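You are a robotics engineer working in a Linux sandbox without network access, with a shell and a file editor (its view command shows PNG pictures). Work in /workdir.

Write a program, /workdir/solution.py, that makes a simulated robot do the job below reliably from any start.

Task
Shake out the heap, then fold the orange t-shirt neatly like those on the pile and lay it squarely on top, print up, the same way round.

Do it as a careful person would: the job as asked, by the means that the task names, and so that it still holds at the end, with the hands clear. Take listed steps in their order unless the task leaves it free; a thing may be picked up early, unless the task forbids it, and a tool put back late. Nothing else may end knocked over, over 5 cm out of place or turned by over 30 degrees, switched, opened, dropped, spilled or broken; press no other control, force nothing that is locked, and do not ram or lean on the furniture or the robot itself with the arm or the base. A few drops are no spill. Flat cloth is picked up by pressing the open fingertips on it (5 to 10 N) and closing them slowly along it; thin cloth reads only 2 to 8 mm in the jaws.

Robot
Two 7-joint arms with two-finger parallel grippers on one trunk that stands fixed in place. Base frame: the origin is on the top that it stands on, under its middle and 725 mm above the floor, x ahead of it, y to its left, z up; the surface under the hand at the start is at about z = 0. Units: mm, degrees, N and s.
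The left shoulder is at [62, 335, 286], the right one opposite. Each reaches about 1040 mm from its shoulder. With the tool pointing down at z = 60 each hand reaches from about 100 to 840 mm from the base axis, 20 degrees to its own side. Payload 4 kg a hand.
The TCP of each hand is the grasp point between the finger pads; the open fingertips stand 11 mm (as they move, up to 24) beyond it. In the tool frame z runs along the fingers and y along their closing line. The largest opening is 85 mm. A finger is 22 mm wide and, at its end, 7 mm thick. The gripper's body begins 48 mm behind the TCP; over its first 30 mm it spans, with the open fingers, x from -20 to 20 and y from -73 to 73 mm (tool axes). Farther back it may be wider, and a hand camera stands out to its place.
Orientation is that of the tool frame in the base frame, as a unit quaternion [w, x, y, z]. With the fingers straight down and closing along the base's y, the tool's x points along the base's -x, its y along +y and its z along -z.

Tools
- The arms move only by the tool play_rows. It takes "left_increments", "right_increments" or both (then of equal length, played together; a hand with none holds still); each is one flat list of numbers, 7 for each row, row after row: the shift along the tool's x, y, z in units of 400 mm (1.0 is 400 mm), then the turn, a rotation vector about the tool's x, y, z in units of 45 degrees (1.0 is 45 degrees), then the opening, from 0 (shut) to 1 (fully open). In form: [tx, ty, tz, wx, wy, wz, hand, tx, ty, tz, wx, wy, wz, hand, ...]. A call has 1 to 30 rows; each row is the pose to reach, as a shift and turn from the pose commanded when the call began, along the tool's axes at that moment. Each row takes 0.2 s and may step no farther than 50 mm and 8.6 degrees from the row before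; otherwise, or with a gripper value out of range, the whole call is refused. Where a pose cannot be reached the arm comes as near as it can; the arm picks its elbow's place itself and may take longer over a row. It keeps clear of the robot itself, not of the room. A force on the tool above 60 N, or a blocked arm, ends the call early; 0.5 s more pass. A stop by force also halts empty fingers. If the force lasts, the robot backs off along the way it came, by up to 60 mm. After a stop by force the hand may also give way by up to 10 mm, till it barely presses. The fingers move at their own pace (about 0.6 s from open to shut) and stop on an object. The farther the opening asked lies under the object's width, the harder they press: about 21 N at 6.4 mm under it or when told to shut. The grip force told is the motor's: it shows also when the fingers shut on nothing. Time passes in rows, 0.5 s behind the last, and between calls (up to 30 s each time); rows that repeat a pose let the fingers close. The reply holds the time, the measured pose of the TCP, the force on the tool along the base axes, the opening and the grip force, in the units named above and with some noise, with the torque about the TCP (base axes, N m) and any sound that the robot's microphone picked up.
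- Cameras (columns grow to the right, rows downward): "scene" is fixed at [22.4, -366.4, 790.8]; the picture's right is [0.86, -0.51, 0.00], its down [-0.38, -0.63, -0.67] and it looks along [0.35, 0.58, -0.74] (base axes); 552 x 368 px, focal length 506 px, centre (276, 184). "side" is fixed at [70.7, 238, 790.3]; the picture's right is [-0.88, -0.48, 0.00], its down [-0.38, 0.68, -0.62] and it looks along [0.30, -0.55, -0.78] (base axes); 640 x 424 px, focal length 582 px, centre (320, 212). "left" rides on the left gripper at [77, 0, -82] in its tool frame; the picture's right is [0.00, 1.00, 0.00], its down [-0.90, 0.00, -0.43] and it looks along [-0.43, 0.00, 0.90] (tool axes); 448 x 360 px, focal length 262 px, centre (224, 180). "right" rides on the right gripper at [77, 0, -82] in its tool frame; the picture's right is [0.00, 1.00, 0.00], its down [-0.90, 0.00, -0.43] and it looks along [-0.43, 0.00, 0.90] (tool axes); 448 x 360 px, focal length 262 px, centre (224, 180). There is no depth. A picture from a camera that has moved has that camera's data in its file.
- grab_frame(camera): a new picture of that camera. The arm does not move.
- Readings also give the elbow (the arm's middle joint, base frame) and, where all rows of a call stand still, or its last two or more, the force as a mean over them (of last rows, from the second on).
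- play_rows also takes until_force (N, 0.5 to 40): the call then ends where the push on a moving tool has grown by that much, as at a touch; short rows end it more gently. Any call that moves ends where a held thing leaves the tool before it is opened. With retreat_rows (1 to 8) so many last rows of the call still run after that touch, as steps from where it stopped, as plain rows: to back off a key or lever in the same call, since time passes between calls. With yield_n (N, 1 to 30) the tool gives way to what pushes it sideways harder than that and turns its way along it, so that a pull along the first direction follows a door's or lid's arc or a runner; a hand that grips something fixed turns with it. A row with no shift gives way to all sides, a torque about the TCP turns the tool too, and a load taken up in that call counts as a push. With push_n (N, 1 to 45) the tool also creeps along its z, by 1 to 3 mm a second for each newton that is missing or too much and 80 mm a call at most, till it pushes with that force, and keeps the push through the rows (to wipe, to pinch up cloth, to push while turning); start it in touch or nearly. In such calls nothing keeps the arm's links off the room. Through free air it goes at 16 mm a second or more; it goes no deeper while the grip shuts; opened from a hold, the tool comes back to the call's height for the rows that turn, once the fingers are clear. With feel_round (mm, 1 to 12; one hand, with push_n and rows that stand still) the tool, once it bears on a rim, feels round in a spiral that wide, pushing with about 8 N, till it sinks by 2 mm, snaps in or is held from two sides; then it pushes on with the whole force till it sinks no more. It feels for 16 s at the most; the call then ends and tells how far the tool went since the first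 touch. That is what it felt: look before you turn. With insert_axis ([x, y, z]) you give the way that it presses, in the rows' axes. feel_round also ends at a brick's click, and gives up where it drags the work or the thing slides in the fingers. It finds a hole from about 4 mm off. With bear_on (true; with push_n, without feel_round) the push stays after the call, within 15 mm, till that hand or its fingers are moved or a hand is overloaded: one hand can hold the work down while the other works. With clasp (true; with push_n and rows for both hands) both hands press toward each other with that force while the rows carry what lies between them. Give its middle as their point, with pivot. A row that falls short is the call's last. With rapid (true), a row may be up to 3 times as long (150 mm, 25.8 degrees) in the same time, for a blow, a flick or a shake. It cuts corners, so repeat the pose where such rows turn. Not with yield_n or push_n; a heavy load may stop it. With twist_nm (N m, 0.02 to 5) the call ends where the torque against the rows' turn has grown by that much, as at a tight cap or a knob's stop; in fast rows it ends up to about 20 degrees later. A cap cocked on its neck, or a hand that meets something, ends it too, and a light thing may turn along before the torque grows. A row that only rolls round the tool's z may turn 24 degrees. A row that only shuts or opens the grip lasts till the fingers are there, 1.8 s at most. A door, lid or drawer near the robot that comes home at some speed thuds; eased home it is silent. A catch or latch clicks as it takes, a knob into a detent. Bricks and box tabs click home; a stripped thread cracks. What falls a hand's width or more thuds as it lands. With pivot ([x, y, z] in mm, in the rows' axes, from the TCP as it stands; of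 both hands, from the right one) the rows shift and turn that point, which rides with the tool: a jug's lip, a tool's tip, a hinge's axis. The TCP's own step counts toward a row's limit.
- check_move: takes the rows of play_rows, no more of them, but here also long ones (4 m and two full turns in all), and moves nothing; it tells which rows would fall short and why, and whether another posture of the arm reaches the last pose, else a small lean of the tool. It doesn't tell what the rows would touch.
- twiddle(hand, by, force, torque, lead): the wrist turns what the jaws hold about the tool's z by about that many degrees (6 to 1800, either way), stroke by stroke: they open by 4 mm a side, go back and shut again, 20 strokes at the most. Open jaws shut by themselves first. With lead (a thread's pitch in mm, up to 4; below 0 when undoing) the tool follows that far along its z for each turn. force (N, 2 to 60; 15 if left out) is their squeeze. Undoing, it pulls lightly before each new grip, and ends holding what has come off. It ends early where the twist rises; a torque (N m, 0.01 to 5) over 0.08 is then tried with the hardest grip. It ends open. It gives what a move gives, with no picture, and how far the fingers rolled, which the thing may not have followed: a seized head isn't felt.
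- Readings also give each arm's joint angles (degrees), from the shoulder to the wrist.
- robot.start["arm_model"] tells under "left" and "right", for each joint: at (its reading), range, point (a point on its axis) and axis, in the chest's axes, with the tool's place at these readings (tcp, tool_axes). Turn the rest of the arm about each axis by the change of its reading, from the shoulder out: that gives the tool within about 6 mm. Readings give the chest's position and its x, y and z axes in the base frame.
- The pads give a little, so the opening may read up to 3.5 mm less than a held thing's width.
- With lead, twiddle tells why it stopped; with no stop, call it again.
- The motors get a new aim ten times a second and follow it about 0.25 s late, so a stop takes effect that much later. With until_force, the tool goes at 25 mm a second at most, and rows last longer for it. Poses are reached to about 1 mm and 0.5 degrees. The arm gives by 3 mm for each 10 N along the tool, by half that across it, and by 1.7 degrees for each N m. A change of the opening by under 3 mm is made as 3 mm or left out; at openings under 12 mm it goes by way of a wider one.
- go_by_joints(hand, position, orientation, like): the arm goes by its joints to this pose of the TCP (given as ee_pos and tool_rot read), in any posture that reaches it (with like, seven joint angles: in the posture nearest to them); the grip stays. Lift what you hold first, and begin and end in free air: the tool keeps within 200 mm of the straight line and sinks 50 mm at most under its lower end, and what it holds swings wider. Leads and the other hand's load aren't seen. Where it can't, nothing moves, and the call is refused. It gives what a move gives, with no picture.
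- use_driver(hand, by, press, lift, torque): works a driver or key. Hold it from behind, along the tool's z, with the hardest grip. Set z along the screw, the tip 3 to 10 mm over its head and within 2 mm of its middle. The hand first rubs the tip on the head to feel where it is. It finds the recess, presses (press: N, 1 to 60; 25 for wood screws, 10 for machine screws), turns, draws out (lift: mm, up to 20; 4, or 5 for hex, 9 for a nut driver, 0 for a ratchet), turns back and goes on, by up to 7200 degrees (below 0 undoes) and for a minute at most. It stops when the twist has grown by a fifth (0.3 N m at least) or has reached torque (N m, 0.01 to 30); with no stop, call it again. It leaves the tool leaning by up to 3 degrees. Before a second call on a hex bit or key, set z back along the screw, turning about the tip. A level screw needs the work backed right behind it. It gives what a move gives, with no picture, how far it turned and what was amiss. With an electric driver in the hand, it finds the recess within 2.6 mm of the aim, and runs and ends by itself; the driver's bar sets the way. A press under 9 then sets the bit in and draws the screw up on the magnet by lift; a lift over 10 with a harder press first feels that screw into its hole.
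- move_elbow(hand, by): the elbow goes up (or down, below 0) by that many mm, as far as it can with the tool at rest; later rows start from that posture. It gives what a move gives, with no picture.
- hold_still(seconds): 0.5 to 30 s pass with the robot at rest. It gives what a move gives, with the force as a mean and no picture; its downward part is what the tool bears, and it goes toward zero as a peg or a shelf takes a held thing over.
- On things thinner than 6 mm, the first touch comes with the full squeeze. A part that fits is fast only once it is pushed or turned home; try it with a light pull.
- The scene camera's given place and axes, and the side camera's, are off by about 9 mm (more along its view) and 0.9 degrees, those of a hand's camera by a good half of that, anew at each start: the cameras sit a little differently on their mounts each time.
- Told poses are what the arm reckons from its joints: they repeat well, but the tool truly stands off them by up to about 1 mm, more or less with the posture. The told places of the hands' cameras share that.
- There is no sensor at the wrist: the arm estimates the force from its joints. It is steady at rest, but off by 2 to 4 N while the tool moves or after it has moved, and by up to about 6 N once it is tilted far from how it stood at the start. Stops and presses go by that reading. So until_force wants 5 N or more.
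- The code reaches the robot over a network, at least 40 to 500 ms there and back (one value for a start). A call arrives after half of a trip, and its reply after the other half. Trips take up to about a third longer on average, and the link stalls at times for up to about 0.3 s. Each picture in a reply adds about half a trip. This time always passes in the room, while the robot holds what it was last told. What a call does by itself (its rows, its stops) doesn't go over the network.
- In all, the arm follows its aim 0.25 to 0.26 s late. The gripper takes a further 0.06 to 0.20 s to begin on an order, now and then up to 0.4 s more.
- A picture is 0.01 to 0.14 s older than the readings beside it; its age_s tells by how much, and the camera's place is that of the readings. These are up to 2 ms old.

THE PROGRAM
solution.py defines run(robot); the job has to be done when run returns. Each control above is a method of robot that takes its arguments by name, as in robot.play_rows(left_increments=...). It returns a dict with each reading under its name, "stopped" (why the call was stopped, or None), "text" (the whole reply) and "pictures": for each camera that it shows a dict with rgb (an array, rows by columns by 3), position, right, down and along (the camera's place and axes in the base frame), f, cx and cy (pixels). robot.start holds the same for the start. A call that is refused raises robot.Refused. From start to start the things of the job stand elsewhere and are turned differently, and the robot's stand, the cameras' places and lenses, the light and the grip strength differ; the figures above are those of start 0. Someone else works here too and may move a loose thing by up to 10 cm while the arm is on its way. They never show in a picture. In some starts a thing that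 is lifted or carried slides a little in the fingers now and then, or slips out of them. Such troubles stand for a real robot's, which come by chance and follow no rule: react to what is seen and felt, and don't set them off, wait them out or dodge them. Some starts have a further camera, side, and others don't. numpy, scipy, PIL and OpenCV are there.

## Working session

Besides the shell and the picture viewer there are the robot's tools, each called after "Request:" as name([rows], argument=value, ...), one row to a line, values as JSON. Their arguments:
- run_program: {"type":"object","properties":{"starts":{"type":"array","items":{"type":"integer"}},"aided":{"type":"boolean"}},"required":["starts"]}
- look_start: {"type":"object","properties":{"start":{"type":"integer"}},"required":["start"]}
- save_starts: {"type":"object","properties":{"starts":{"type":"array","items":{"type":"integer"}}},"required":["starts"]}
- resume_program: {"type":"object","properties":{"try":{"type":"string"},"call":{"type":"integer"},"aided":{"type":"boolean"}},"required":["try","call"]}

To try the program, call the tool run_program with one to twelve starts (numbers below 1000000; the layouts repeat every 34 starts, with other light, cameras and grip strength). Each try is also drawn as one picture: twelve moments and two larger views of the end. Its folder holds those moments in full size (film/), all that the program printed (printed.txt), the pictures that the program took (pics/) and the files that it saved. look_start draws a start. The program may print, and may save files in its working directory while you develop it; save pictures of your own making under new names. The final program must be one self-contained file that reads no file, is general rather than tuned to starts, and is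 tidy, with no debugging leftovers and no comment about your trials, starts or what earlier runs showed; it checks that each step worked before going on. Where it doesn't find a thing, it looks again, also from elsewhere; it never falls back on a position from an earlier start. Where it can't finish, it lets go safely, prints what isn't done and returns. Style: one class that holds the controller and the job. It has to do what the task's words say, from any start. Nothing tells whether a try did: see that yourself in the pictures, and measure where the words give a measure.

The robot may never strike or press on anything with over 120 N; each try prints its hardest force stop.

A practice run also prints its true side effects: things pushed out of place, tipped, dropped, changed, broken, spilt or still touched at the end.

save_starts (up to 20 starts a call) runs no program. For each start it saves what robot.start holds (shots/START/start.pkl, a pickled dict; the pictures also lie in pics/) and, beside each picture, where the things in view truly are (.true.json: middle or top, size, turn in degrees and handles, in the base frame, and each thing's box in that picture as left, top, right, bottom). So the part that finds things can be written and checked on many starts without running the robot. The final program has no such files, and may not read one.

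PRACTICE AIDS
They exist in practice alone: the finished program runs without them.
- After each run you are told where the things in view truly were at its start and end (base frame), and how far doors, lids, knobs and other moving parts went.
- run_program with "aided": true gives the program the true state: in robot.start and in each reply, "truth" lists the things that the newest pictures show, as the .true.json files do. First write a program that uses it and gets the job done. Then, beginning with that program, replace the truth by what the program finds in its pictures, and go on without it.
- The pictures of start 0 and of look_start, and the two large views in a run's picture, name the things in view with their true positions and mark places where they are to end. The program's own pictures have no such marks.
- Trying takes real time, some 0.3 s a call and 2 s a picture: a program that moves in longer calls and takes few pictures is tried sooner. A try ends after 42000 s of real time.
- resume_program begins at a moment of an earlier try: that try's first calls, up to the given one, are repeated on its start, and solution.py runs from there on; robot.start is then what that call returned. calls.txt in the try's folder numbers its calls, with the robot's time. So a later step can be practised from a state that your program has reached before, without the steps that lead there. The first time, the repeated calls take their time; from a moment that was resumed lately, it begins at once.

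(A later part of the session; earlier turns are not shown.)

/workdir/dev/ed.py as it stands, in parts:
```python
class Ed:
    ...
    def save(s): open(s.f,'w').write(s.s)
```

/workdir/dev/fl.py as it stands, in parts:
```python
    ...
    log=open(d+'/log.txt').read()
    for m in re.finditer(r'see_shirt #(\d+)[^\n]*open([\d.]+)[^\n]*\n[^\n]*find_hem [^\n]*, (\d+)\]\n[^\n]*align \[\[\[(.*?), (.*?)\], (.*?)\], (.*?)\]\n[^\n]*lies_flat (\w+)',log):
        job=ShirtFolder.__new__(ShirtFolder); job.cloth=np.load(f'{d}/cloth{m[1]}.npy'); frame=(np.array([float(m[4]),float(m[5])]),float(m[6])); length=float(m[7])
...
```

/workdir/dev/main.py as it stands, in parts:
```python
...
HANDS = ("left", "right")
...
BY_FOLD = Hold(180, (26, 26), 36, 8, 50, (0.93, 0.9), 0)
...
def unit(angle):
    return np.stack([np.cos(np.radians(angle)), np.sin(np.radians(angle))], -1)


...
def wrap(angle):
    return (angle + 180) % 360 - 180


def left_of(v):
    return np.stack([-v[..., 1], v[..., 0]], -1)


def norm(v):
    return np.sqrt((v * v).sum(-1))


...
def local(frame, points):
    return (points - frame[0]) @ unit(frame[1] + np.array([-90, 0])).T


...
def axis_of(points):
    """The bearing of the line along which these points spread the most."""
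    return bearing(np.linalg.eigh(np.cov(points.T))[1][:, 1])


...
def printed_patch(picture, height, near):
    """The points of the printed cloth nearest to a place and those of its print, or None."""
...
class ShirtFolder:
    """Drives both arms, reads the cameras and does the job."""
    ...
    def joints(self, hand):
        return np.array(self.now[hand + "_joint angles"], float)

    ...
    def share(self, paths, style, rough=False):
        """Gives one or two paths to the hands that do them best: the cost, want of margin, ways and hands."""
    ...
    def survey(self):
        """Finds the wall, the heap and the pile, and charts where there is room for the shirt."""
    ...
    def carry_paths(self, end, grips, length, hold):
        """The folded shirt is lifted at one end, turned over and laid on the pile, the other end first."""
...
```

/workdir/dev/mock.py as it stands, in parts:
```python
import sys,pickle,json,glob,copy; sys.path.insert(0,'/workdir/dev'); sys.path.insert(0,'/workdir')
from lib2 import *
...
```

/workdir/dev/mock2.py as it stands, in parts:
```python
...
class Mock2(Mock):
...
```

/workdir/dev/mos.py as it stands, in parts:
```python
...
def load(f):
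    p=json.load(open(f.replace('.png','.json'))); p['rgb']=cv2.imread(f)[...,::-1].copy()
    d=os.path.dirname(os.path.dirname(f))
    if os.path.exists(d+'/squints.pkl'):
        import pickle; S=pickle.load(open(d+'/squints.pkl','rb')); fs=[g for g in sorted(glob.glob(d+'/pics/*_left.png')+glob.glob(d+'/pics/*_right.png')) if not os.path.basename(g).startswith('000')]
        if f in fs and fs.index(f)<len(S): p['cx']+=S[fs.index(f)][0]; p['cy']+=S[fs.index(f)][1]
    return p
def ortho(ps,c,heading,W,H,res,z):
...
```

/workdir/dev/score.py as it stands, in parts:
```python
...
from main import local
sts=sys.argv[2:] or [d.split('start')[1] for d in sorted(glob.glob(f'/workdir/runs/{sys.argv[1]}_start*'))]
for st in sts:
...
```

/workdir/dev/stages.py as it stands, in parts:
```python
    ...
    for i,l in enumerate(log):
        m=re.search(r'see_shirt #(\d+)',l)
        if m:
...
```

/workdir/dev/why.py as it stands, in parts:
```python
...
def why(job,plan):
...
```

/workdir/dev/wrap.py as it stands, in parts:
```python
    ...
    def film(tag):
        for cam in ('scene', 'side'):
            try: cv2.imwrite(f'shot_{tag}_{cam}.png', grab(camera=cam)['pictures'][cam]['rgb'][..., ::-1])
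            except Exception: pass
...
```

```bash
cd /workdir; for d in runs/01[2-9]_* runs/02[01]_*; do [ -f $d/log.txt ] || continue; if grep -qE "plan_carry \([0-9]+, 0," $d/log.txt; then echo "== $d $(head -1 $d/log.txt | cut -c14-200)"; grep -E "^(BY_SHOULDERS|HEM_SHORT|HALF_INSET|CARRY_)" $d/solution.py | tr '\n' ';' | cut -c1-220; echo; awk '/plan_carry \([0-9]+, 0,/{c++} c>=2' $d/log.txt | grep -vE "swing|route|study" | head -6 | cut -c14-210; fi; done | head -120
```

```text
== runs/020_start208 208 None
HALF_INSET, HALF_TIP, HEM_SHORT = 28, 6, 36;CARRY_LANDING, CARRY_TAUT = 16, 3;BY_SHOULDERS = Hold(0, (17, 17), 38, 16, 25, (0.96, 0.96), 0);

plan_carry (6, 0, (17, 17), 'size', [194, 228])
pinch (True, 'want', 6, [(5.3, 32), (5.6, 31)], {'l': ([189, -221], 'l-14p17', 56), 'r': ([314, -292], 'l-16p21', 29)}, 94)
lies_neatly True
end  None
== runs/020_start213 213 None
HALF_INSET, HALF_TIP, HEM_SHORT = 28, 6, 36;CARRY_LANDING, CARRY_TAUT = 16, 3;BY_SHOULDERS = Hold(0, (17, 17), 38, 16, 25, (0.96, 0.96), 0);

plan_carry (0, 0, (17, 17), 'size', [188, 230])
pinch (True, 'want', 0, [(2.9, 30), (2.9, 30)], {'l': ([126, -216], 'l-15p28', 51), 'r': ([208, -329], 'l-16p29', 40)}, 95)
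lies_neatly False
pinch (True, 'want', 0, [(85.1, 361), (3.5, 74)], {'r': ([343, -558], 'l0p0', 19)}, 113)
take_back 
see_shirt #45 c119 area 19 print False 
== runs/020_start214 214 None
HALF_INSET, HALF_TIP, HEM_SHORT = 28, 6, 36;CARRY_LANDING, CARRY_TAUT = 16, 3;BY_SHOULDERS = Hold(0, (17, 17), 38, 16, 25, (0.96, 0.96), 0);

plan_carry (3, 0, (17, 17), 'size', [201, 235])
pinch (True, 'want', 3, [(3.6, 29), (8.4, 28)], {'l': ([278, -175], 'l-16p1', 41), 'r': ([406, -103], 'l-16p14', 34)}, 100)
lies_neatly True
end  None
== runs/020_start215 215 None
HALF_INSET, HALF_TIP, HEM_SHORT = 28, 6, 36;CARRY_LANDING, CARRY_TAUT = 16, 3;BY_SHOULDERS = Hold(0, (17, 17), 38, 16, 25, (0.96, 0.96), 0);

plan_carry (1, 0, (17, 17), 'size', [192, 225])
pinch (True, 'want', 1, [(5.1, 32), (3.6, 29)], {'l': ([154, -132], 'l-16p1', 60), 'r': ([256, -233], 'l-15p25', 39)}, 87)
lies_neatly True
end  None
== runs/020_start218 218 None
HALF_INSET, HALF_TIP, HEM_SHORT = 28, 6, 36;CARRY_LANDING, CARRY_TAUT = 16, 3;BY_SHOULDERS = Hold(0, (17, 17), 38, 16, 25, (0.96, 0.96), 0);

plan_carry (0, 0, (17, 17), 'size', [200, 236])
pinch (True, 'want', 0, [(3.6, 30), (5.2, 32)], {'l': ([272, -211], 'l-16p1', 40), 'r': ([410, -152], 'l-16p13', 41)}, 97)
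lies_neatly False
deepen 
nip_deeper (['right'], True, [85.2, 0.0])
pinch (False, 'want', 0, [(85.2, 360), (0.0, 79)], {'r': ([320, -428], 'l0p0', 20)}, 112)
== runs/020_start223 223 None
HALF_INSET, HALF_TIP, HEM_SHORT = 28, 6, 36;CARRY_LANDING, CARRY_TAUT = 16, 3;BY_SHOULDERS = Hold(0, (17, 17), 38, 16, 25, (0.96, 0.96), 0);

plan_carry (0, 0, (17, 17), 'size', [194, 232])
pinch (True, 'want', 0, [(3.9, 29), (4.4, 32)], {'l': ([263, -230], 'l-16p3', 39), 'r': ([394, -175], 'l-16p15', 41)}, 99)
lies_neatly True
end  None
== runs/020_start235 235 None
HALF_INSET, HALF_TIP, HEM_SHORT = 28, 6, 36;CARRY_LANDING, CARRY_TAUT = 16, 3;BY_SHOULDERS = Hold(0, (17, 17), 38, 16, 25, (0.96, 0.96), 0);

plan_carry (0, 0, (17, 17), 'size', [187, 227])
pinch (True, 'want', 0, [(6.8, 32), (4.8, 32)], {'l': ([167, -181], 'l-14p27', 44), 'r': ([284, -256], 'l-16p18', 38)}, 91)
lies_neatly True
end  None
```

```bash
cd /workdir; cat > dev/films.py <<'E'
import sys,glob
from PIL import Image, ImageDraw
ds=[glob.glob(f'/workdir/runs/{a.replace(":","_start")}')[0] for a in sys.argv[2:]]; n=min(4,len(ds))
out=Image.new('RGB',(n*400,-(-len(ds)//n)*380))
for k,d in enumerate(ds):
    im=Image.open(d+'/film.png').convert('RGB').crop((790,610,1130,930)).resize((400,376),Image.LANCZOS)
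    ImageDraw.Draw(im).text((4,4),d[-12:],fill=(255,255,0)); out.paste(im,(k%n*400,k//n*380))
out.save(sys.argv[1],quality=88)
E
python3 dev/films.py /tmp/f.jpg 020:208 020:214 020:215 020:223 020:235 020:207 020:226 020:221; for s in 207 226 221; do grep plan_carry runs/020_start$s/log.txt | tail -1; done; grep -h "T own" runs/021_start{239,249,254,256,260,262,268,271}/log.txt | grep -E "area (3|4)[0-9] print False|shot 0" | grep -v "#8" | cut -c14-200
```

```text
[4682 305.2] plan_carry (13, 180, (12, 12), 'size', [180, 232])
[4914 350.5] plan_carry (1, 180, (12, 12), 'size', [196, 232])
see_shirt #32 c83 area 37 print False T own[[65, 7], [96, -39], [176, 48], [178, -81]] neck[89, -7, 2] open0.24 top36.0
shot 0 ([-109, -111], [109, 120], [-9, -16]) T own[[291, -345], [452, -384], [402, -377], [438, -442]] neck[377, -344, 49] open0.3 top84.0
see_shirt #32 c86 area 33 print False T own[[214, -234], [259, -227], [204, -125], [318, -136]] neck[230, -225, 2] open0.22 top42.0
shot 0 ([-105, -104], [100, 119], [-11, -17]) T own[[364, -275], [486, -395], [361, -359], [456, -398]] neck[441, -340, 49] open0.27 top85.0
see_shirt #32 c79 area 35 print False T own[[120, 6], [139, -48], [203, 51], [207, -81]] neck[118, 2, 2] open0.24 top37.0
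shot 0 ([-93, -103], [107, 119], [-13, -4]) T own[[421, -329], [472, -412], [464, -372], [428, -439]] neck[454, -339, 46] open0.28 top84.0
see_shirt #34 c90 area 38 print False T own[[194, 217], [168, 178], [230, 109], [200, 93]] neck[167, 207, 2] open0.25 top38.0
shot 0 ([-113, -112], [113, 129], [-2, -14]) T own[[248, -455], [250, -662], [232, -554], [244, -561]] neck[279, -585, 46] open0.32 top82.0
see_shirt #32 c81 area 35 print False T own[[121, 25], [102, 0], [212, 41], [182, -77]] neck[104, 28, 2] open0.24 top38.0
shot 0 ([-118, -107], [118, 126], [-8, -11]) T own[[279, -299], [437, -444], [366, -370], [337, -343]] neck[384, -344, 46] open0.33 top80.0
see_shirt #32 c88 area 35 print False T own[[142, 43], [142, -32], [228, 62], [190, -86]] neck[128, 29, 2] open0.24 top38.0
shot 0 ([-117, -113], [135, 124], [-12, -13]) T own[[362, -314], [539, -403], [543, -366], [469, -344]] neck[471, -323, 48] open0.34 top81.0
see_shirt #32 c82 area 36 print False T own[[118, -6], [120, -49], [190, -52], [202, -93]] neck[113, -15, 2] open0.24 top38.0
shot 0 ([-93, -105], [92, 120], [-7, -2]) T own[[428, -311], [485, -404], [437, -397], [436, -446]] neck[484, -339, 48] open0.27 top84.0
```

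View /tmp/f.jpg

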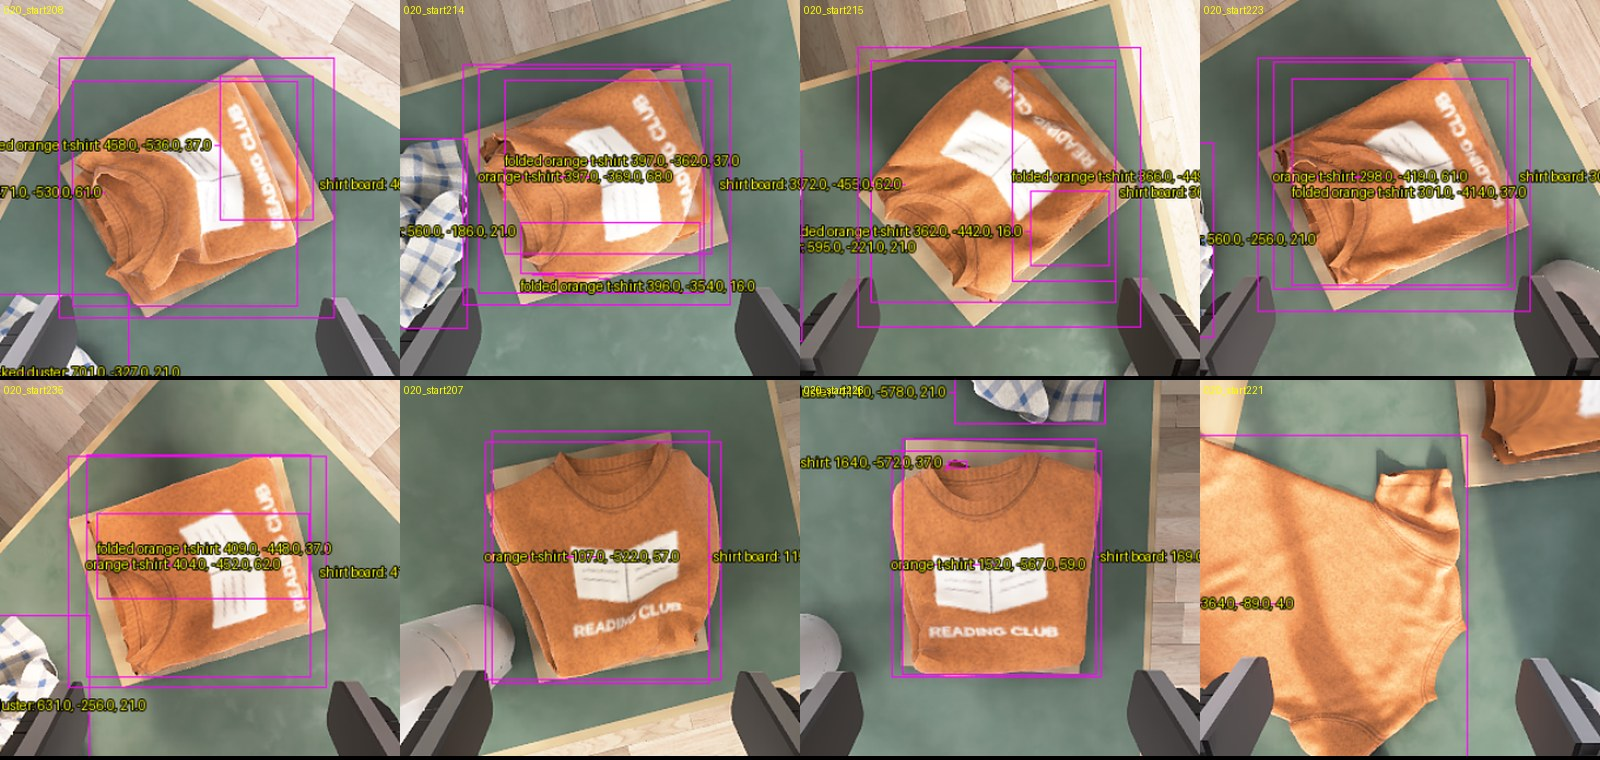

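```bash
cd /workdir; cat > dev/w22.py <<'E'
import sys,re,glob,pickle,cv2,numpy as np
sys.path.insert(0,'/workdir/dev')
from main import *
from mos import ortho
ims=[]
for d in sorted(glob.glob(f'/workdir/runs/{sys.argv[1]}_start*')):
    log=open(d+'/log.txt').read(); ks=[int(k) for k in re.findall(r'see_shirt #(\d+)',log)]
    m=re.findall(r'align \[\[\[(.*?), (.*?)\], (.*?)\]',log)[-1]; f=(np.array([float(m[0]),float(m[1])]),float(m[2]))
    S=local(f,np.load(f'{d}/cloth{ks[-2]}.npy')); P=local(f,np.load(f'{d}/cloth{ks[-1]}.npy'))
    sec=lambda Q,y:(lambda x:f'{x.min():4.0f}/{x.max():3.0f}')(Q[np.abs(Q[:,1]-y)<5,0])
    y0=P[:,1].min()
    print(d[-3:],'strip',*[sec(S,y) for y in (25,120,215,300,380)],'| packet',*[sec(P,y0+y) for y in (20,100,175)],'len',round(np.ptp(P[:,1])),round(S[:,1].max()))
    p,pile,_=pickle.load(open(d+'/end0.pkl','rb')); im=ortho([p],pile[0],pile[1],270,290,0.7,62).copy()
    cv2.rectangle(im,(int((135-94.5)/.7),int((145-114.5)/.7)),(int((135+94.5)/.7),int((145+114.5)/.7)),(0,255,255),1); cv2.putText(im,d[-3:],(3,14),0,.5,(255,255,0),1); ims.append(im)
while len(ims)%4: ims.append(0*ims[0])
cv2.imwrite('/tmp/f.jpg',np.vstack([np.hstack(ims[i:i+4]) for i in range(0,len(ims),4)])[...,::-1],[cv2.IMWRITE_JPEG_QUALITY,88])
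E
python3 dev/w22.py 022
```

```text
273 strip  -91/ 87  -89/ 91  -92/ 91  -90/ 90  -88/ 90 | packet  -93/ 92  -88/ 92  -86/ 90 len 228 444
284 strip  -82/ 83  -87/ 85  -87/ 89  -86/ 86  -83/ 85 | packet  -92/ 85  -97/ 88  -88/ 83 len 225 439
285 strip  -77/ 80  -85/ 83  -86/ 85  -87/ 85  -86/ 87 | packet  -87/ 89  -87/ 89  -83/ 90 len 218 437
288 strip  -79/ 79  -78/ 87  -85/ 88  -86/ 81  -84/ 81 | packet  -86/ 88  -87/ 89  -83/ 86 len 217 430
290 strip  -86/ 90  -91/ 93  -89/ 88  -87/ 87  -81/ 87 | packet  -89/ 93  -87/ 97  -85/ 92 len 232 442
292 strip  -86/ 85  -91/ 90  -91/ 93  -91/ 89  -89/ 91 | packet  -94/ 91  -93/ 93  -89/ 92 len 223 447
296 strip  -85/ 85  -86/ 87  -89/ 86  -87/ 86  -86/ 90 | packet  -89/ 88  -87/ 92  -87/ 89 len 227 445
298 strip  -84/ 95  -91/ 87  -93/ 91  -91/ 91  -93/ 92 | packet  -92/ 93  -92/ 95  -91/ 94 len 223 454
300 strip  -84/ 84  -88/ 85  -90/ 91  -90/ 90  -88/ 91 | packet  -92/ 92  -91/ 93  -88/ 92 len 229 447
302 strip  -89/ 88  -92/ 93  -95/ 95  -96/ 95  -93/ 95 | packet  -95/ 94  -96/ 97  -93/ 98 len 226 445
303 strip  -84/ 82  -84/ 88  -86/ 86  -88/ 85  -80/ 85 | packet  -84/ 88  -90/ 90  -85/ 91 len 227 441
305 strip  -87/ 84  -88/ 90  -90/ 88  -88/ 87  -92/ 89 | packet  -91/ 90  -89/ 91  -95/ 91 len 225 443
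```

View /tmp/f.jpg

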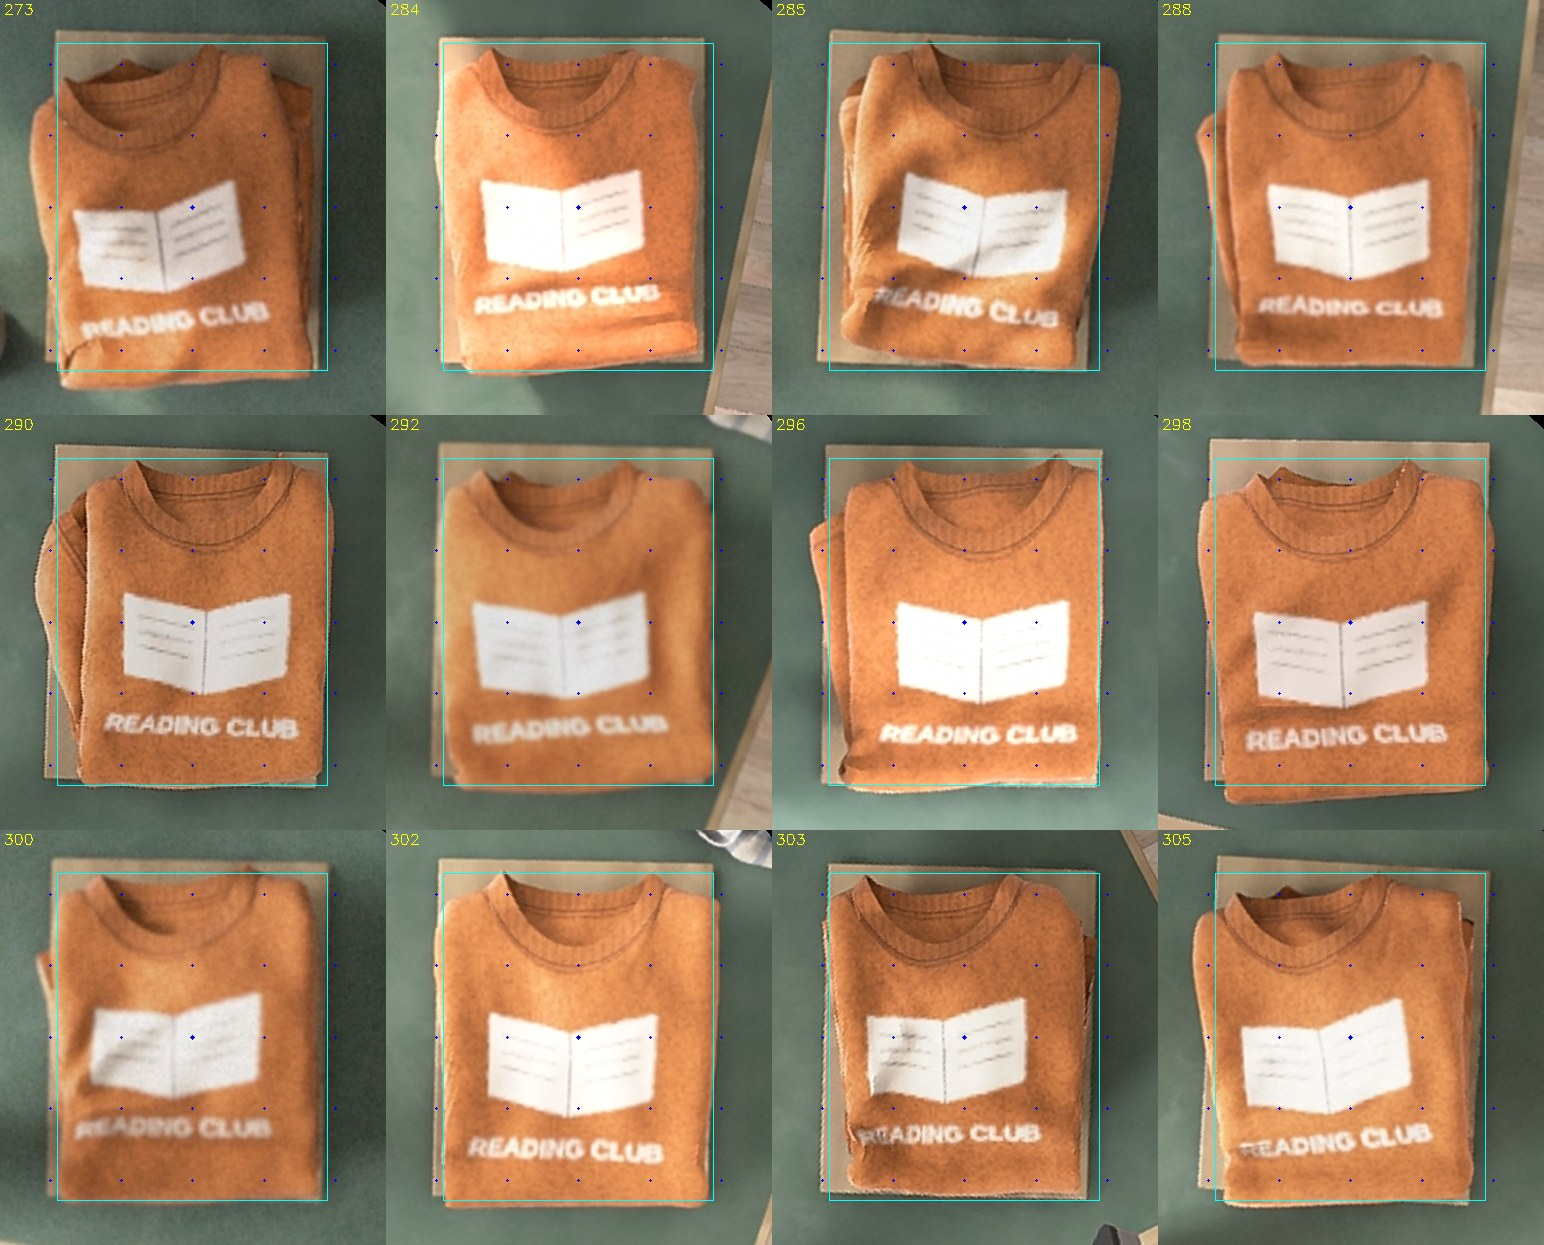

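```bash
cd /workdir; cat > dev/skew.py <<'E'
import sys,re,glob,pickle,cv2,numpy as np
sys.path.insert(0,'/workdir/dev')
from main import *
for d in sorted(glob.glob(f'/workdir/runs/{sys.argv[1]}_start*')):
    C=pickle.load(open(d+'/calls.pkl','rb')); p,pile,_=pickle.load(open(d+'/end0.pkl','rb'))
    k=max(i for i,c in enumerate(C) if 'push_n' in c[1]); j=k
    while C[j+1][2]['left_grip_width']<15: j+=1
    out=[]
    for i in range(k,j+1):
        r=C[i][2]; tip={}; A={}
        for h in HANDS:
            A[h]=Rotation.from_quat(np.roll(r[h+'_tool_rot'],-1)).as_matrix(); tip[h]=np.array(r[h+'_ee_pos'])+24*A[h][:,2]
        if i==k: order=None
        e=tip['right']-tip['left']; w=norm(e); e/=w; n=np.r_[left_of(e[:2]),0]
        s=f'z{tip["left"][2]:3.0f} w{w:3.0f} dz{tip["right"][2]-tip["left"][2]:2.0f}'
        for h in HANDS:
            z=A[h][:,2]; y=A[h][:,1]
            s+=f' {h[0]}(p{np.degrees(np.arcsin(z@e)):3.0f} l{np.degrees(np.arctan2(z@n,-z[2])):3.0f} y{np.degrees(np.arcsin(y@e*np.sign(y@n))):3.0f})'
        out.append(s)
    seen=printed_patch(p,62,pile[0]); pr=seen[1]
    T=local(pile,np.array([tip[h][:2] for h in HANDS]))
    print(d[-3:],'turn',round(float(wrap(2*(axis_of(pr)-pile[1]+90))/2),1),'off',np.round(local(pile,pr).mean(0)),'tips',np.round(T).tolist(),'grip',[C[k][2][h+'_grip_width'] for h in HANDS])
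    for s in (out[0],out[-2],out[-1]): print('     ',s)
E
python3 dev/skew.py 022
```

```text
273 turn 10.9 off [-22. -25.] tips [[-65.0, -87.0], [66.0, -89.0]] grip [7.3, 7.5]
      z  7 w121 dz 1 l(p  1 l -8 y-20) r(p-17 l -8 y -1)
      z253 w130 dz 5 l(p 29 l  8 y-18) r(p -1 l 11 y  2)
      z 69 w131 dz-5 l(p 25 l-47 y -8) r(p  2 l 20 y -1)
284 turn 4.1 off [-12. -11.] tips [[-76.0, -91.0], [78.0, -82.0]] grip [6.4, 6.4]
      z  7 w144 dz-2 l(p  6 l -8 y -3) r(p-10 l -8 y -4)
      z258 w157 dz-9 l(p 26 l  2 y  1) r(p  3 l 10 y -0)
      z 65 w154 dz-0 l(p 26 l-19 y  7) r(p  1 l 20 y  3)
285 turn -6.8 off [ 12. -15.] tips [[-44.0, -84.0], [48.0, -86.0]] grip [8.0, 7.7]
      z 10 w 82 dz 2 l(p 12 l -6 y  2) r(p-31 l -8 y -1)
      z247 w 94 dz 5 l(p 49 l -1 y  2) r(p -3 l 10 y  2)
      z 69 w 92 dz-4 l(p 40 l-18 y  5) r(p  2 l 20 y -2)
288 turn -0.9 off [ -0. -15.] tips [[-45.0, -86.0], [47.0, -85.0]] grip [7.9, 6.5]
      z  7 w 84 dz 4 l(p  3 l -6 y-14) r(p-24 l -8 y -2)
      z248 w 94 dz 1 l(p 14 l  9 y-13) r(p-10 l 15 y  2)
      z 66 w 92 dz-0 l(p 21 l-11 y-10) r(p  3 l 19 y  0)
290 turn -0.2 off [  9. -15.] tips [[-47.0, -87.0], [53.0, -84.0]] grip [7.0, 6.7]
      z 10 w 91 dz-1 l(p 19 l -2 y -3) r(p -7 l -4 y -5)
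      z249 w101 dz-3 l(p 17 l-25 y  5) r(p  2 l -1 y  1)
      z 65 w100 dz-2 l(p 30 l-22 y  7) r(p -0 l 21 y  1)
292 turn 1.9 off [-12. -18.] tips [[-63.0, -90.0], [69.0, -86.0]] grip [7.6, 7.6]
      z  9 w120 dz-1 l(p 17 l -8 y  0) r(p-11 l -8 y -1)
      z253 w133 dz-4 l(p 25 l-13 y  2) r(p -5 l -8 y -0)
      z 64 w132 dz-3 l(p 17 l-20 y  5) r(p  2 l 20 y  2)
296 turn 1.1 off [ 12. -21.] tips [[-60.0, -90.0], [64.0, -82.0]] grip [7.6, 6.8]
      z  8 w116 dz 1 l(p  0 l -4 y -3) r(p-23 l -5 y -3)
      z258 w125 dz-6 l(p 13 l-13 y -0) r(p-11 l 35 y  2)
      z 65 w125 dz-1 l(p  8 l-18 y  4) r(p -1 l 21 y  4)
298 turn 4.6 off [ -7. -24.] tips [[-77.0, -85.0], [82.0, -84.0]] grip [7.9, 7.7]
      z  7 w148 dz 0 l(p  6 l -4 y -1) r(p-10 l -4 y -1)
      z250 w160 dz 1 l(p 19 l -8 y  2) r(p -2 l-10 y -0)
      z 66 w159 dz-1 l(p 12 l-19 y  3) r(p  1 l 20 y  0)
300 turn 6.0 off [-10.  -7.] tips [[-49.0, -93.0], [52.0, -89.0]] grip [8.1, 8.1]
      z  9 w 91 dz-1 l(p 16 l -7 y  1) r(p -9 l -9 y -4)
      z183 w101 dz 0 l(p 15 l-37 y  6) r(p -3 l -2 y -1)
      z 68 w101 dz-3 l(p 24 l-38 y 13) r(p  3 l 20 y  1)
302 turn -0.4 off [ -4. -20.] tips [[-64.0, -90.0], [69.0, -88.0]] grip [8.0, 7.6]
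      z  9 w124 dz-1 l(p 21 l -8 y  3) r(p -7 l -8 y -0)
      z249 w134 dz 1 l(p 28 l -7 y  3) r(p -4 l -8 y -1)
      z 64 w133 dz-2 l(p 21 l-17 y  5) r(p  1 l 20 y -0)
303 turn 7.3 off [-11. -11.] tips [[-38.0, -90.0], [38.0, -91.0]] grip [6.5, 6.5]
      z 10 w 65 dz-1 l(p 25 l -8 y  1) r(p -9 l -8 y -2)
      z256 w 76 dz 1 l(p 29 l 12 y -1) r(p -2 l -8 y  1)
      z 65 w 76 dz-3 l(p 33 l -0 y -0) r(p  1 l 19 y -2)
305 turn 10.7 off [-17. -17.] tips [[-76.0, -85.0], [78.0, -87.0]] grip [7.2, 5.2]
      z  6 w144 dz 1 l(p  3 l -8 y  1) r(p-13 l -8 y  0)
      z247 w152 dz 6 l(p 11 l -2 y  2) r(p-16 l-11 y -0)
      z 66 w154 dz-0 l(p 14 l  1 y -1) r(p  1 l 19 y -1)
```

```bash
cd /workdir; cat dev/mock.py | head -60; cat dev/hold.py; cat dev/why.py; grep -E "try_holds|choose_place|plan_carry|pinch" runs/020_start207/log.txt runs/019_start173/log.txt | cut -c1-220
```

```text
import sys,pickle,json,glob,copy; sys.path.insert(0,'/workdir/dev'); sys.path.insert(0,'/workdir')
from lib2 import *
class Mock:
    mock=0
    class Refused(Exception): pass
    def __init__(s,st):
        s.mock=st; s.start=pickle.load(open(f'/workdir/shots/{st%34}/start.pkl','rb')); th={}
        for f in glob.glob(f'/workdir/shots/{st%34}/pics/*.true.json'):
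            for t in json.load(open(f))['things']: th[(t['name'],tuple(t['centre']))]=t
        s.start['truth']=list(th.values()); s.arm={h:Arm(s.start,h) for h in HANDS}; s.q={h:np.array(s.start[h+'_joint angles']) for h in HANDS}; s.w={h:85. for h in HANDS}; s.t=0
    def reply(s):
        r=dict(s.start); r['time']=round(s.t,1); r['text']=''; r['truth']=None
        for h in HANDS:
            p,R,P,_=s.arm[h].fk(s.q[h]); x=Rot.from_matrix(R).as_quat()
            r[h+'_ee_pos']=np.round(p,1).tolist(); r[h+'_tool_rot']=[x[3],*x[:3]]; r[h+'_joint angles']=s.q[h].tolist(); r[h+'_grip_width']=round(max(6,s.w[h]),1); r[h+'_elbow']=P[3].tolist()
        return r
    def play_rows(s,**k):
        f=3 if k.get('rapid') else 1
        for h in HANDS:
            if h+'_increments' not in k: continue
            A=np.array(k[h+'_increments']).reshape(-1,7); assert len(A)<=30
            p0,R0,_,_=s.arm[h].fk(s.q[h]); prev=np.zeros(7)
            for a in A:
                assert np.linalg.norm(a[:3]-prev[:3])*400<=50*f,'step'
                assert np.degrees((Rot.from_rotvec(np.radians(prev[3:6]*45)).inv()*Rot.from_rotvec(np.radians(a[3:6]*45))).magnitude())<=8.6*f,'turn'
                assert 0<=a[6]<=1
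                s.q[h]=s.arm[h].track(s.q[h],p0+R0@a[:3]*400,R0@Rot.from_rotvec(np.radians(a[3:6]*45)).as_matrix()); prev=a
            s.w[h]=85*A[-1,6]
        s.t+=.2*len(A)+.7; return s.reply()
    def go_by_joints(s,hand,position,orientation,like):
        s.q[hand]=s.arm[hand].track(like,np.array(position),qrot(orientation).as_matrix()); s.t+=3; return s.reply()
    def move_elbow(s,hand,by):
        p,R,_,_=s.arm[hand].fk(s.q[hand]); q=s.q[hand].copy()
        if abs(q[2])<90:
            for _ in range(30):
                q[2]*=.8; q=s.arm[hand].track(q,p,R,w=np.array([1,1,.02,1,1,1,1]))
            s.q[hand]=q
        s.t+=3; return s.reply()
    def grab_frame(s,camera): return s.reply()
    def hold_still(s,seconds): s.t+=seconds; return s.reply()
if __name__=='__main__':
    import solution
    for st in map(int,sys.argv[1:]):
        print('=== start',st); solution.run(Mock(st))
import sys,os,time; sys.path.insert(0,'/workdir/dev')
from mock2 import *
import main as M
from why import why
for st in map(int,sys.argv[1:]):
    j=M.ShirtFolder(Mock2(st)); j.survey(); out=[]
    for hold in M.HOLDS:
        grips = np.array([(1, 0), (-1, 0)]) * (np.c_[list(hold.margins)] - hold.widths[1] * j.pile_size[0] / 2)
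        paths = j.carry_paths((j.pile[0], j.pile[1] - hold.end), grips, j.pile_size[1], hold)
        c,w,plan,h=j.share([p[-5:] for p in paths],M.CARRYING); e=M.unit(j.pile[1]-hold.end)
        out.append(f'{w:.0f} '+','.join(f"{plan[x][-3,4:6]@e:.0f}/{abs(plan[x][-3,4:6]@M.left_of(e)):.0f}" for x in M.HANDS))
    print(st,j.pile[0].round(),round(j.pile[1]),' | '.join(out),flush=True)
import sys; sys.path.insert(0,'/workdir/dev')
from main import *
import main, mock2
def parts(job,hand,q):
    balls=job.balls(hand,q); x,y,z=np.moveaxis(balls,-1,0); along,wall=np.moveaxis(-local(job.wall,balls[...,:2]),-1,0)
    P={'wall':wall-RADII-(2*np.abs(q[...,2:3])+3*over(35-np.abs(q[...,5:6])))*ELBOW_SHARE,'sill':np.sqrt(over(wall-62)**2+over(np.abs(z-185)-20)**2+over(job.sill-along)**2)-RADII,
       'foot':np.sqrt(over(np.abs(x+25)-65)**2+y**2+over(z-100)**2)-32-RADII,'mast':np.hypot(np.hypot(x+.3*over(z-110),y),over(z-900))-22-RADII}
    for side,s in job.shoulder.items():
        g=np.minimum(np.hypot(norm(balls[...,:2]-s[:2]),over(z-s[2]))-55,norm(balls-s)-78)-RADII
        if side==hand: g[...,11:]=999
        P['base'+side[0]]=g
    P['table']=z+15-RADII; P['things']=np.hypot(lookup(job.things,balls[...,:2]),over(z-45))+15-RADII; P['table'][...,0]=P['things'][...,0]=999
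    low,high=job.arm[hand]['range'].T; P['joint']=np.minimum(q-low,high-q)*[3,3,3,7,3,4,3]; P['stretch']=2*(q[...,3:4]-12); P['wrist']=14+np.abs(q[...,5:6])
    return P
def why(job,plan):
    out=[]; B={}
    for h,w in plan.items():
        poses=between(w,120,30); q=job.track(h,job.solve(h,w[0]),poses); B[h]=job.balls(h,q)
        for k,v in parts(job,h,q).items():
            if v.min()<21:
                i,j=np.unravel_index(v.argmin(),v.shape); out.append(f'{h[0]}:{k}{j}@{norm(w[:,:3]-poses[i,:3]).argmin()}/{len(w)}={v.min():.0f}')
        m=norm(job.chain(h,q)[0]-poses[:,:3]).max(); jp=np.abs(np.diff(q,axis=0)).max(initial=0)
        if m>4: out.append(f'{h[0]}:miss{m:.0f}')
        if jp>57: out.append(f'{h[0]}:jump{jp:.0f}')
    a=job.apart(*[job.rate(h,w[None],np.zeros(1))[3][0] for h,w in plan.items()]); t=np.arange(len(a))/2
    if a.min()<21: out.append(f'apart@{t[a.argmin()]:.1f}={a.min():.0f}')
    return ' '.join(out)
runs/020_start207/log.txt:[ 120  40.2] try_holds [(0, (17, 17)), (180, (12, 12)), (180, None)]
runs/020_start207/log.txt:[ 706  40.2] choose_place ([302, -80], 277, 'room', 90, [25, 0, 0, 0, 0], 'n', 0)
runs/020_start207/log.txt:[ 890  78.3] choose_place ([400, -45], 180, 'room', 125, [0, 0], 'n', 0)
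runs/020_start207/log.txt:[1324  96.3] pinch (True, 'want', 0, [(5.5, 28), (5.1, 27)], {'l': ([350, -193], 'l-1p0', 7), 'r': ([453, -418], 'l0p0', 8)}, 22)
runs/020_start207/log.txt:[2587 157.3] pinch (True, 'want', 0, [(3.5, 26), (2.3, 26)], {'r': ([500, -174], 'l-3p0', 19), 'l': ([521, 107], 'l-3p0', 20)}, 40)
runs/020_start207/log.txt:[3057 181.6] plan_carry (7, 180, (12, 12), 'size', [176, 221])
runs/020_start207/log.txt:[3214 207.3] pinch (True, 'want', 0, [(2.3, 26), (3.5, 28)], {'l': ([440, 163], 'l-3p0', 33), 'r': ([516, -144], 'l-3p1', 17)}, 53)
runs/020_start207/log.txt:[3536 239.7] pinch (True, 'want', 2, [(2.0, 28), (2.0, 27)], {'l': ([111, 135], 'l-3p11', 30), 'r': ([62, -180], 'l-1p19', 30)}, 66)
runs/020_start207/log.txt:[4136 276.1] pinch (True, 'want', 0, [(2.7, 26), (2.3, 29)], {'l': ([345, 181], 'l-7p13', 17), 'r': ([194, 172], 'l-6p1', 31)}, 79)
runs/020_start207/log.txt:[4682 305.2] plan_carry (13, 180, (12, 12), 'size', [180, 232])
runs/020_start207/log.txt:[4961 337.1] pinch (True, 'want', 13, [(6.6, 27), (6.6, 31)], {'l': ([362, -32], 'l-13p30', 58), 'r': ([218, -39], 'l-10p2', 41)}, 95)
runs/019_start173/log.txt:[ 148  37.4] try_holds [(140, None, 0), (-140, None, 0)]
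runs/019_start173/log.txt:[ 206  37.4] choose_place ([340, -120], 598, 'room', 68, [0, 0, 0, 4, 0], 'n', 0)
runs/019_start173/log.txt:[ 337  68.3] choose_place ([400, -45], 150, 'room', 75, [0, 0], 'n', 0)
runs/019_start173/log.txt:[ 875 104.5] pinch (True, 'want', 0, [(8.2, 26), (5.1, 27)], {'l': ([354, -192], 'l-13p1', 6), 'r': ([467, -412], 'l-10p1', 26)}, 21)
runs/019_start173/log.txt:[2374 188.3] pinch (True, 'want', 0, [(5.1, 28), (2.7, 26)], {'r': ([441, -215], 'l-3p1', 21), 'l': ([565, 29], 'l-3p16', 25)}, 46)
runs/019_start173/log.txt:[3439 231.1] pinch (True, 'want', 0, [(3.1, 28), (2.7, 27)], {'l': ([584, -28], 'l-3p24', 27), 'r': ([478, -318], 'l-3p0', 30)}, 58)
runs/019_start173/log.txt:[4052 264.6] pinch (True, 'want', 0, [(2.4, 27), (5.1, 28)], {'l': ([331, 158], 'l-3p1', 30), 'r': ([153, -56], 'l-3p0', 29)}, 69)
runs/019_start173/log.txt:[4688 311.6] pinch (True, 'want', 4, [(4.8, 28), (6.8, 28)], {'l': ([530, 48], 'l-6p9', 19), 'r': ([425, 137], 'l-6p22', 11)}, 83)
runs/019_start173/log.txt:[5011 345.5] plan_carry (0, [(140, None, 0), (140, None, 0), (140, None, 0), (140, None, 0)], 'size', [191, 218])
runs/019_start173/log.txt:[5208 366.9] pinch (True, 'want', 0, [(84.7, 360), (8.5, 30)], {'r': ([417, -130], 'l-10p0', 25)}, 100)
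```

```bash
cd /workdir; cat > dev/hold2.py <<'E'
import sys,os,time,pickle; sys.path.insert(0,'/workdir/dev')
from mock2 import *
import main as M
from why import why
def job(st):
    f=f'/tmp/m/survey{st}.pkl'; j=M.ShirtFolder(Mock2(st)); j.gains={h:np.ones(3) for h in M.HANDS}
    if os.path.exists(f): vars(j).update(pickle.load(open(f,'rb'))); j.robot.q={h:j.joints(h) for h in M.HANDS}
    else: j.survey(); pickle.dump({k:v for k,v in vars(j).items() if k!='robot'},open(f,'wb'))
    return j
def tl(plan,k,e): return ','.join(f"l{plan[x][k,4:6]@e:.0f}p{plan[x][k,4:6]@M.left_of(e):.0f}" for x in M.HANDS)
if __name__=='__main__':
  for st in map(int,sys.argv[1:]):
    j=job(st); print(st,j.pile[0].round(),round(j.pile[1]))
    for hold in (M.BY_FOLD._replace(margins=(20,20)),M.BY_FOLD._replace(margins=(40,40)),M.BY_SHOULDERS):
      for cut in (0,1,2):
        grips = np.array([(1, 0), (-1, 0)]) * (np.c_[list(hold.margins)] - hold.widths[1] * j.pile_size[0] / 2)
        paths = j.carry_paths((j.pile[0], j.pile[1] - hold.end), grips, j.pile_size[1], hold)
        paths=[p[-5:len(p)-cut].copy() for p in paths]
        for p in paths: p[-1,4]=2
        c,w,plan,h=j.share(paths,M.CARRYING); e=M.unit(j.pile[1]-hold.end)
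        print('  ',hold.end,hold.margins,cut,f'c{c:.0f} w{w:.0f}',h[0],tl(plan,2,e),'|',tl(plan,-3,e),why(j,plan),flush=True)
E
(OMP_NUM_THREADS=1 timeout 500 python3 dev/hold2.py 3 23 > /tmp/h1.log 2>&1 &  OMP_NUM_THREADS=1 timeout 500 python3 dev/hold2.py 1 13 > /tmp/h2.log 2>&1; wait); cut -c1-200 /tmp/h1.log /tmp/h2.log
```

```text
3 [ 102. -513.] 358
   180 (20, 20) 0 c47 w8 left l-30p-68,l70p32 | l-44p-46,l44p9 l:things2@6/9=20 l:stretch0@2/9=20 apart@2.0=14
   180 (20, 20) 1 c37 w5 left l-38p-80,l70p34 | l-45p-49,l32p10 apart@4.0=17
   180 (20, 20) 2 c12 w0 right l11p-31,l11p2 | l-35p-29,l21p0 
   180 (40, 40) 0 c46 w8 left l-38p-69,l70p26 | l-42p-39,l55p-1 l:baser8@8/9=14 l:things2@6/9=15 l:stretch0@2/9=16 apart@2.0=20
   180 (40, 40) 1 c45 w10 left l-38p-71,l70p40 | l-45p-43,l46p-2 apart@2.0=12
   180 (40, 40) 2 c11 w0 right l11p-33,l13p9 | l-26p-29,l21p-1 
   0 (12, 12) 0 c365 w57 right l-9p43,l70p-25 | l-45p44,l31p14 l:mast13@7/9=-10 l:baser11@6/9=-35 l:things1@6/9=11 l:joint3@3/9=-13 l:stretch0@3/9=-24 l:miss25 r:baser2@2/9=17 r:joint5@0/9=17 apart@3.
   0 (12, 12) 1 c253 w45 right l-19p49,l70p-26 | l-45p37,l39p-1 l:mast13@0/8=-19 l:baser11@5/8=-30 l:joint3@5/8=-124 l:stretch0@5/8=-55 l:miss28 r:baser2@2/8=17 r:joint5@0/8=16 apart@1.5=19
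   0 (12, 12) 2 c55 w11 right l70p64,l-21p-6 | l39p50,l-45p-35 l:baser8@1/7=11 l:stretch0@3/7=11 r:baser1@5/7=21
23 [ -80. -524.] 0
   180 (20, 20) 0 c116 w28 right l36p-22,l1p-18 | l-5p-20,l-13p19 l:mast13@4/9=-6 l:baser5@3/9=-6 l:stretch0@0/9=3 l:miss23 apart@0.5=19
   180 (20, 20) 1 c110 w28 right l34p-22,l8p-20 | l2p-35,l1p1 l:mast13@4/8=-6 l:baser5@3/8=-6 l:stretch0@1/8=-0 l:miss26 apart@1.5=21
   180 (20, 20) 2 c112 w29 right l35p-22,l5p-21 | l16p-26,l6p6 l:mast13@1/7=-7 l:baser5@3/7=-6 l:stretch0@1/7=-4 l:miss28 apart@3.5=21
   180 (40, 40) 0 c112 w26 right l35p-25,l0p-6 | l-5p-29,l-22p12 l:mast13@1/9=-4 l:baser5@3/9=-4 l:stretch0@1/9=-1 l:miss24 apart@0.5=14
   180 (40, 40) 1 c112 w25 right l35p-25,l-2p-6 | l-5p-30,l-17p36 l:mast13@1/8=-3 l:baser5@3/8=-3 l:stretch0@1/8=3 l:miss23 apart@0.5=13
   180 (40, 40) 2 c90 w21 left l-43p-49,l37p-9 | l-26p-36,l55p-21 l:baser5@5/7=1 l:stretch0@6/7=1 apart@5.5=17
   0 (12, 12) 0 c60 w18 left l41p66,l12p-0 | l-27p16,l20p-0 l:mast13@8/9=7 l:baser2@8/9=4 l:joint6@8/9=5 l:stretch0@8/9=16 l:miss16
   0 (12, 12) 1 c27 w8 left l34p58,l10p0 | l-27p23,l20p-0 l:mast13@7/8=7 l:baser3@4/8=-86 l:miss161 apart@4.0=-40
   0 (12, 12) 2 c11 w0 left l52p77,l10p0 | l3p42,l20p-0 l:miss21
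1 [ 148. -541.] 356
   180 (20, 20) 0 c29 w6 right l10p-60,l12p-0 | l-45p-25,l21p0 l:baser1@8/9=16 l:stretch0@8/9=16 l:wrist0@3/9=18
   180 (20, 20) 1 c18 w0 right l9p-38,l10p1 | l-45p-30,l20p0 
   180 (20, 20) 2 c6 w0 right l21p-33,l10p1 | l2p-27,l20p0 
   180 (40, 40) 0 c19 w1 right l16p-38,l9p5 | l-45p-30,l19p1 
   180 (40, 40) 1 c16 w0 right l9p-44,l10p1 | l-45p-34,l20p0 
   180 (40, 40) 2 c6 w0 right l14p-40,l13p7 | l5p-30,l20p9 
   0 (12, 12) 0 c140 w34 left l60p26,l3p18 | l16p32,l14p-2 l:baser5@2/9=-12 l:stretch0@1/9=-10 l:miss21
   0 (12, 12) 1 c144 w34 left l59p26,l6p18 | l-4p24,l18p-7 l:baser5@2/8=-12 l:stretch0@1/8=-10 l:miss20
   0 (12, 12) 2 c108 w25 right l-31p80,l29p-5 | l-43p46,l20p1 l:mast13@1/7=-3 l:baser9@5/7=4 l:stretch0@4/7=-1 l:miss13
13 [ 200. -624.] 358
   180 (20, 20) 0 c10 w0 right l19p-48,l10p-0 | l-18p-34,l21p-0 
   180 (20, 20) 1 c9 w0 right l13p-50,l10p0 | l-8p-34,l20p-0 
   180 (20, 20) 2 c7 w0 right l14p-50,l3p0 | l13p-38,l20p0 
   180 (40, 40) 0 c11 w0 right l9p-55,l10p0 | l-18p-38,l20p-0 
   180 (40, 40) 1 c10 w0 right l8p-56,l10p0 | l-8p-38,l20p-0 
   180 (40, 40) 2 c7 w0 right l10p-53,l10p0 | l11p-40,l20p-0 
   0 (12, 12) 0 c16 w0 left l63p53,l11p5 | l-3p36,l19p-0 
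   0 (12, 12) 1 c9 w0 left l58p51,l10p3 | l3p36,l20p0 
   0 (12, 12) 2 c7 w0 left l47p45,l10p1 | l15p38,l20p0 
```

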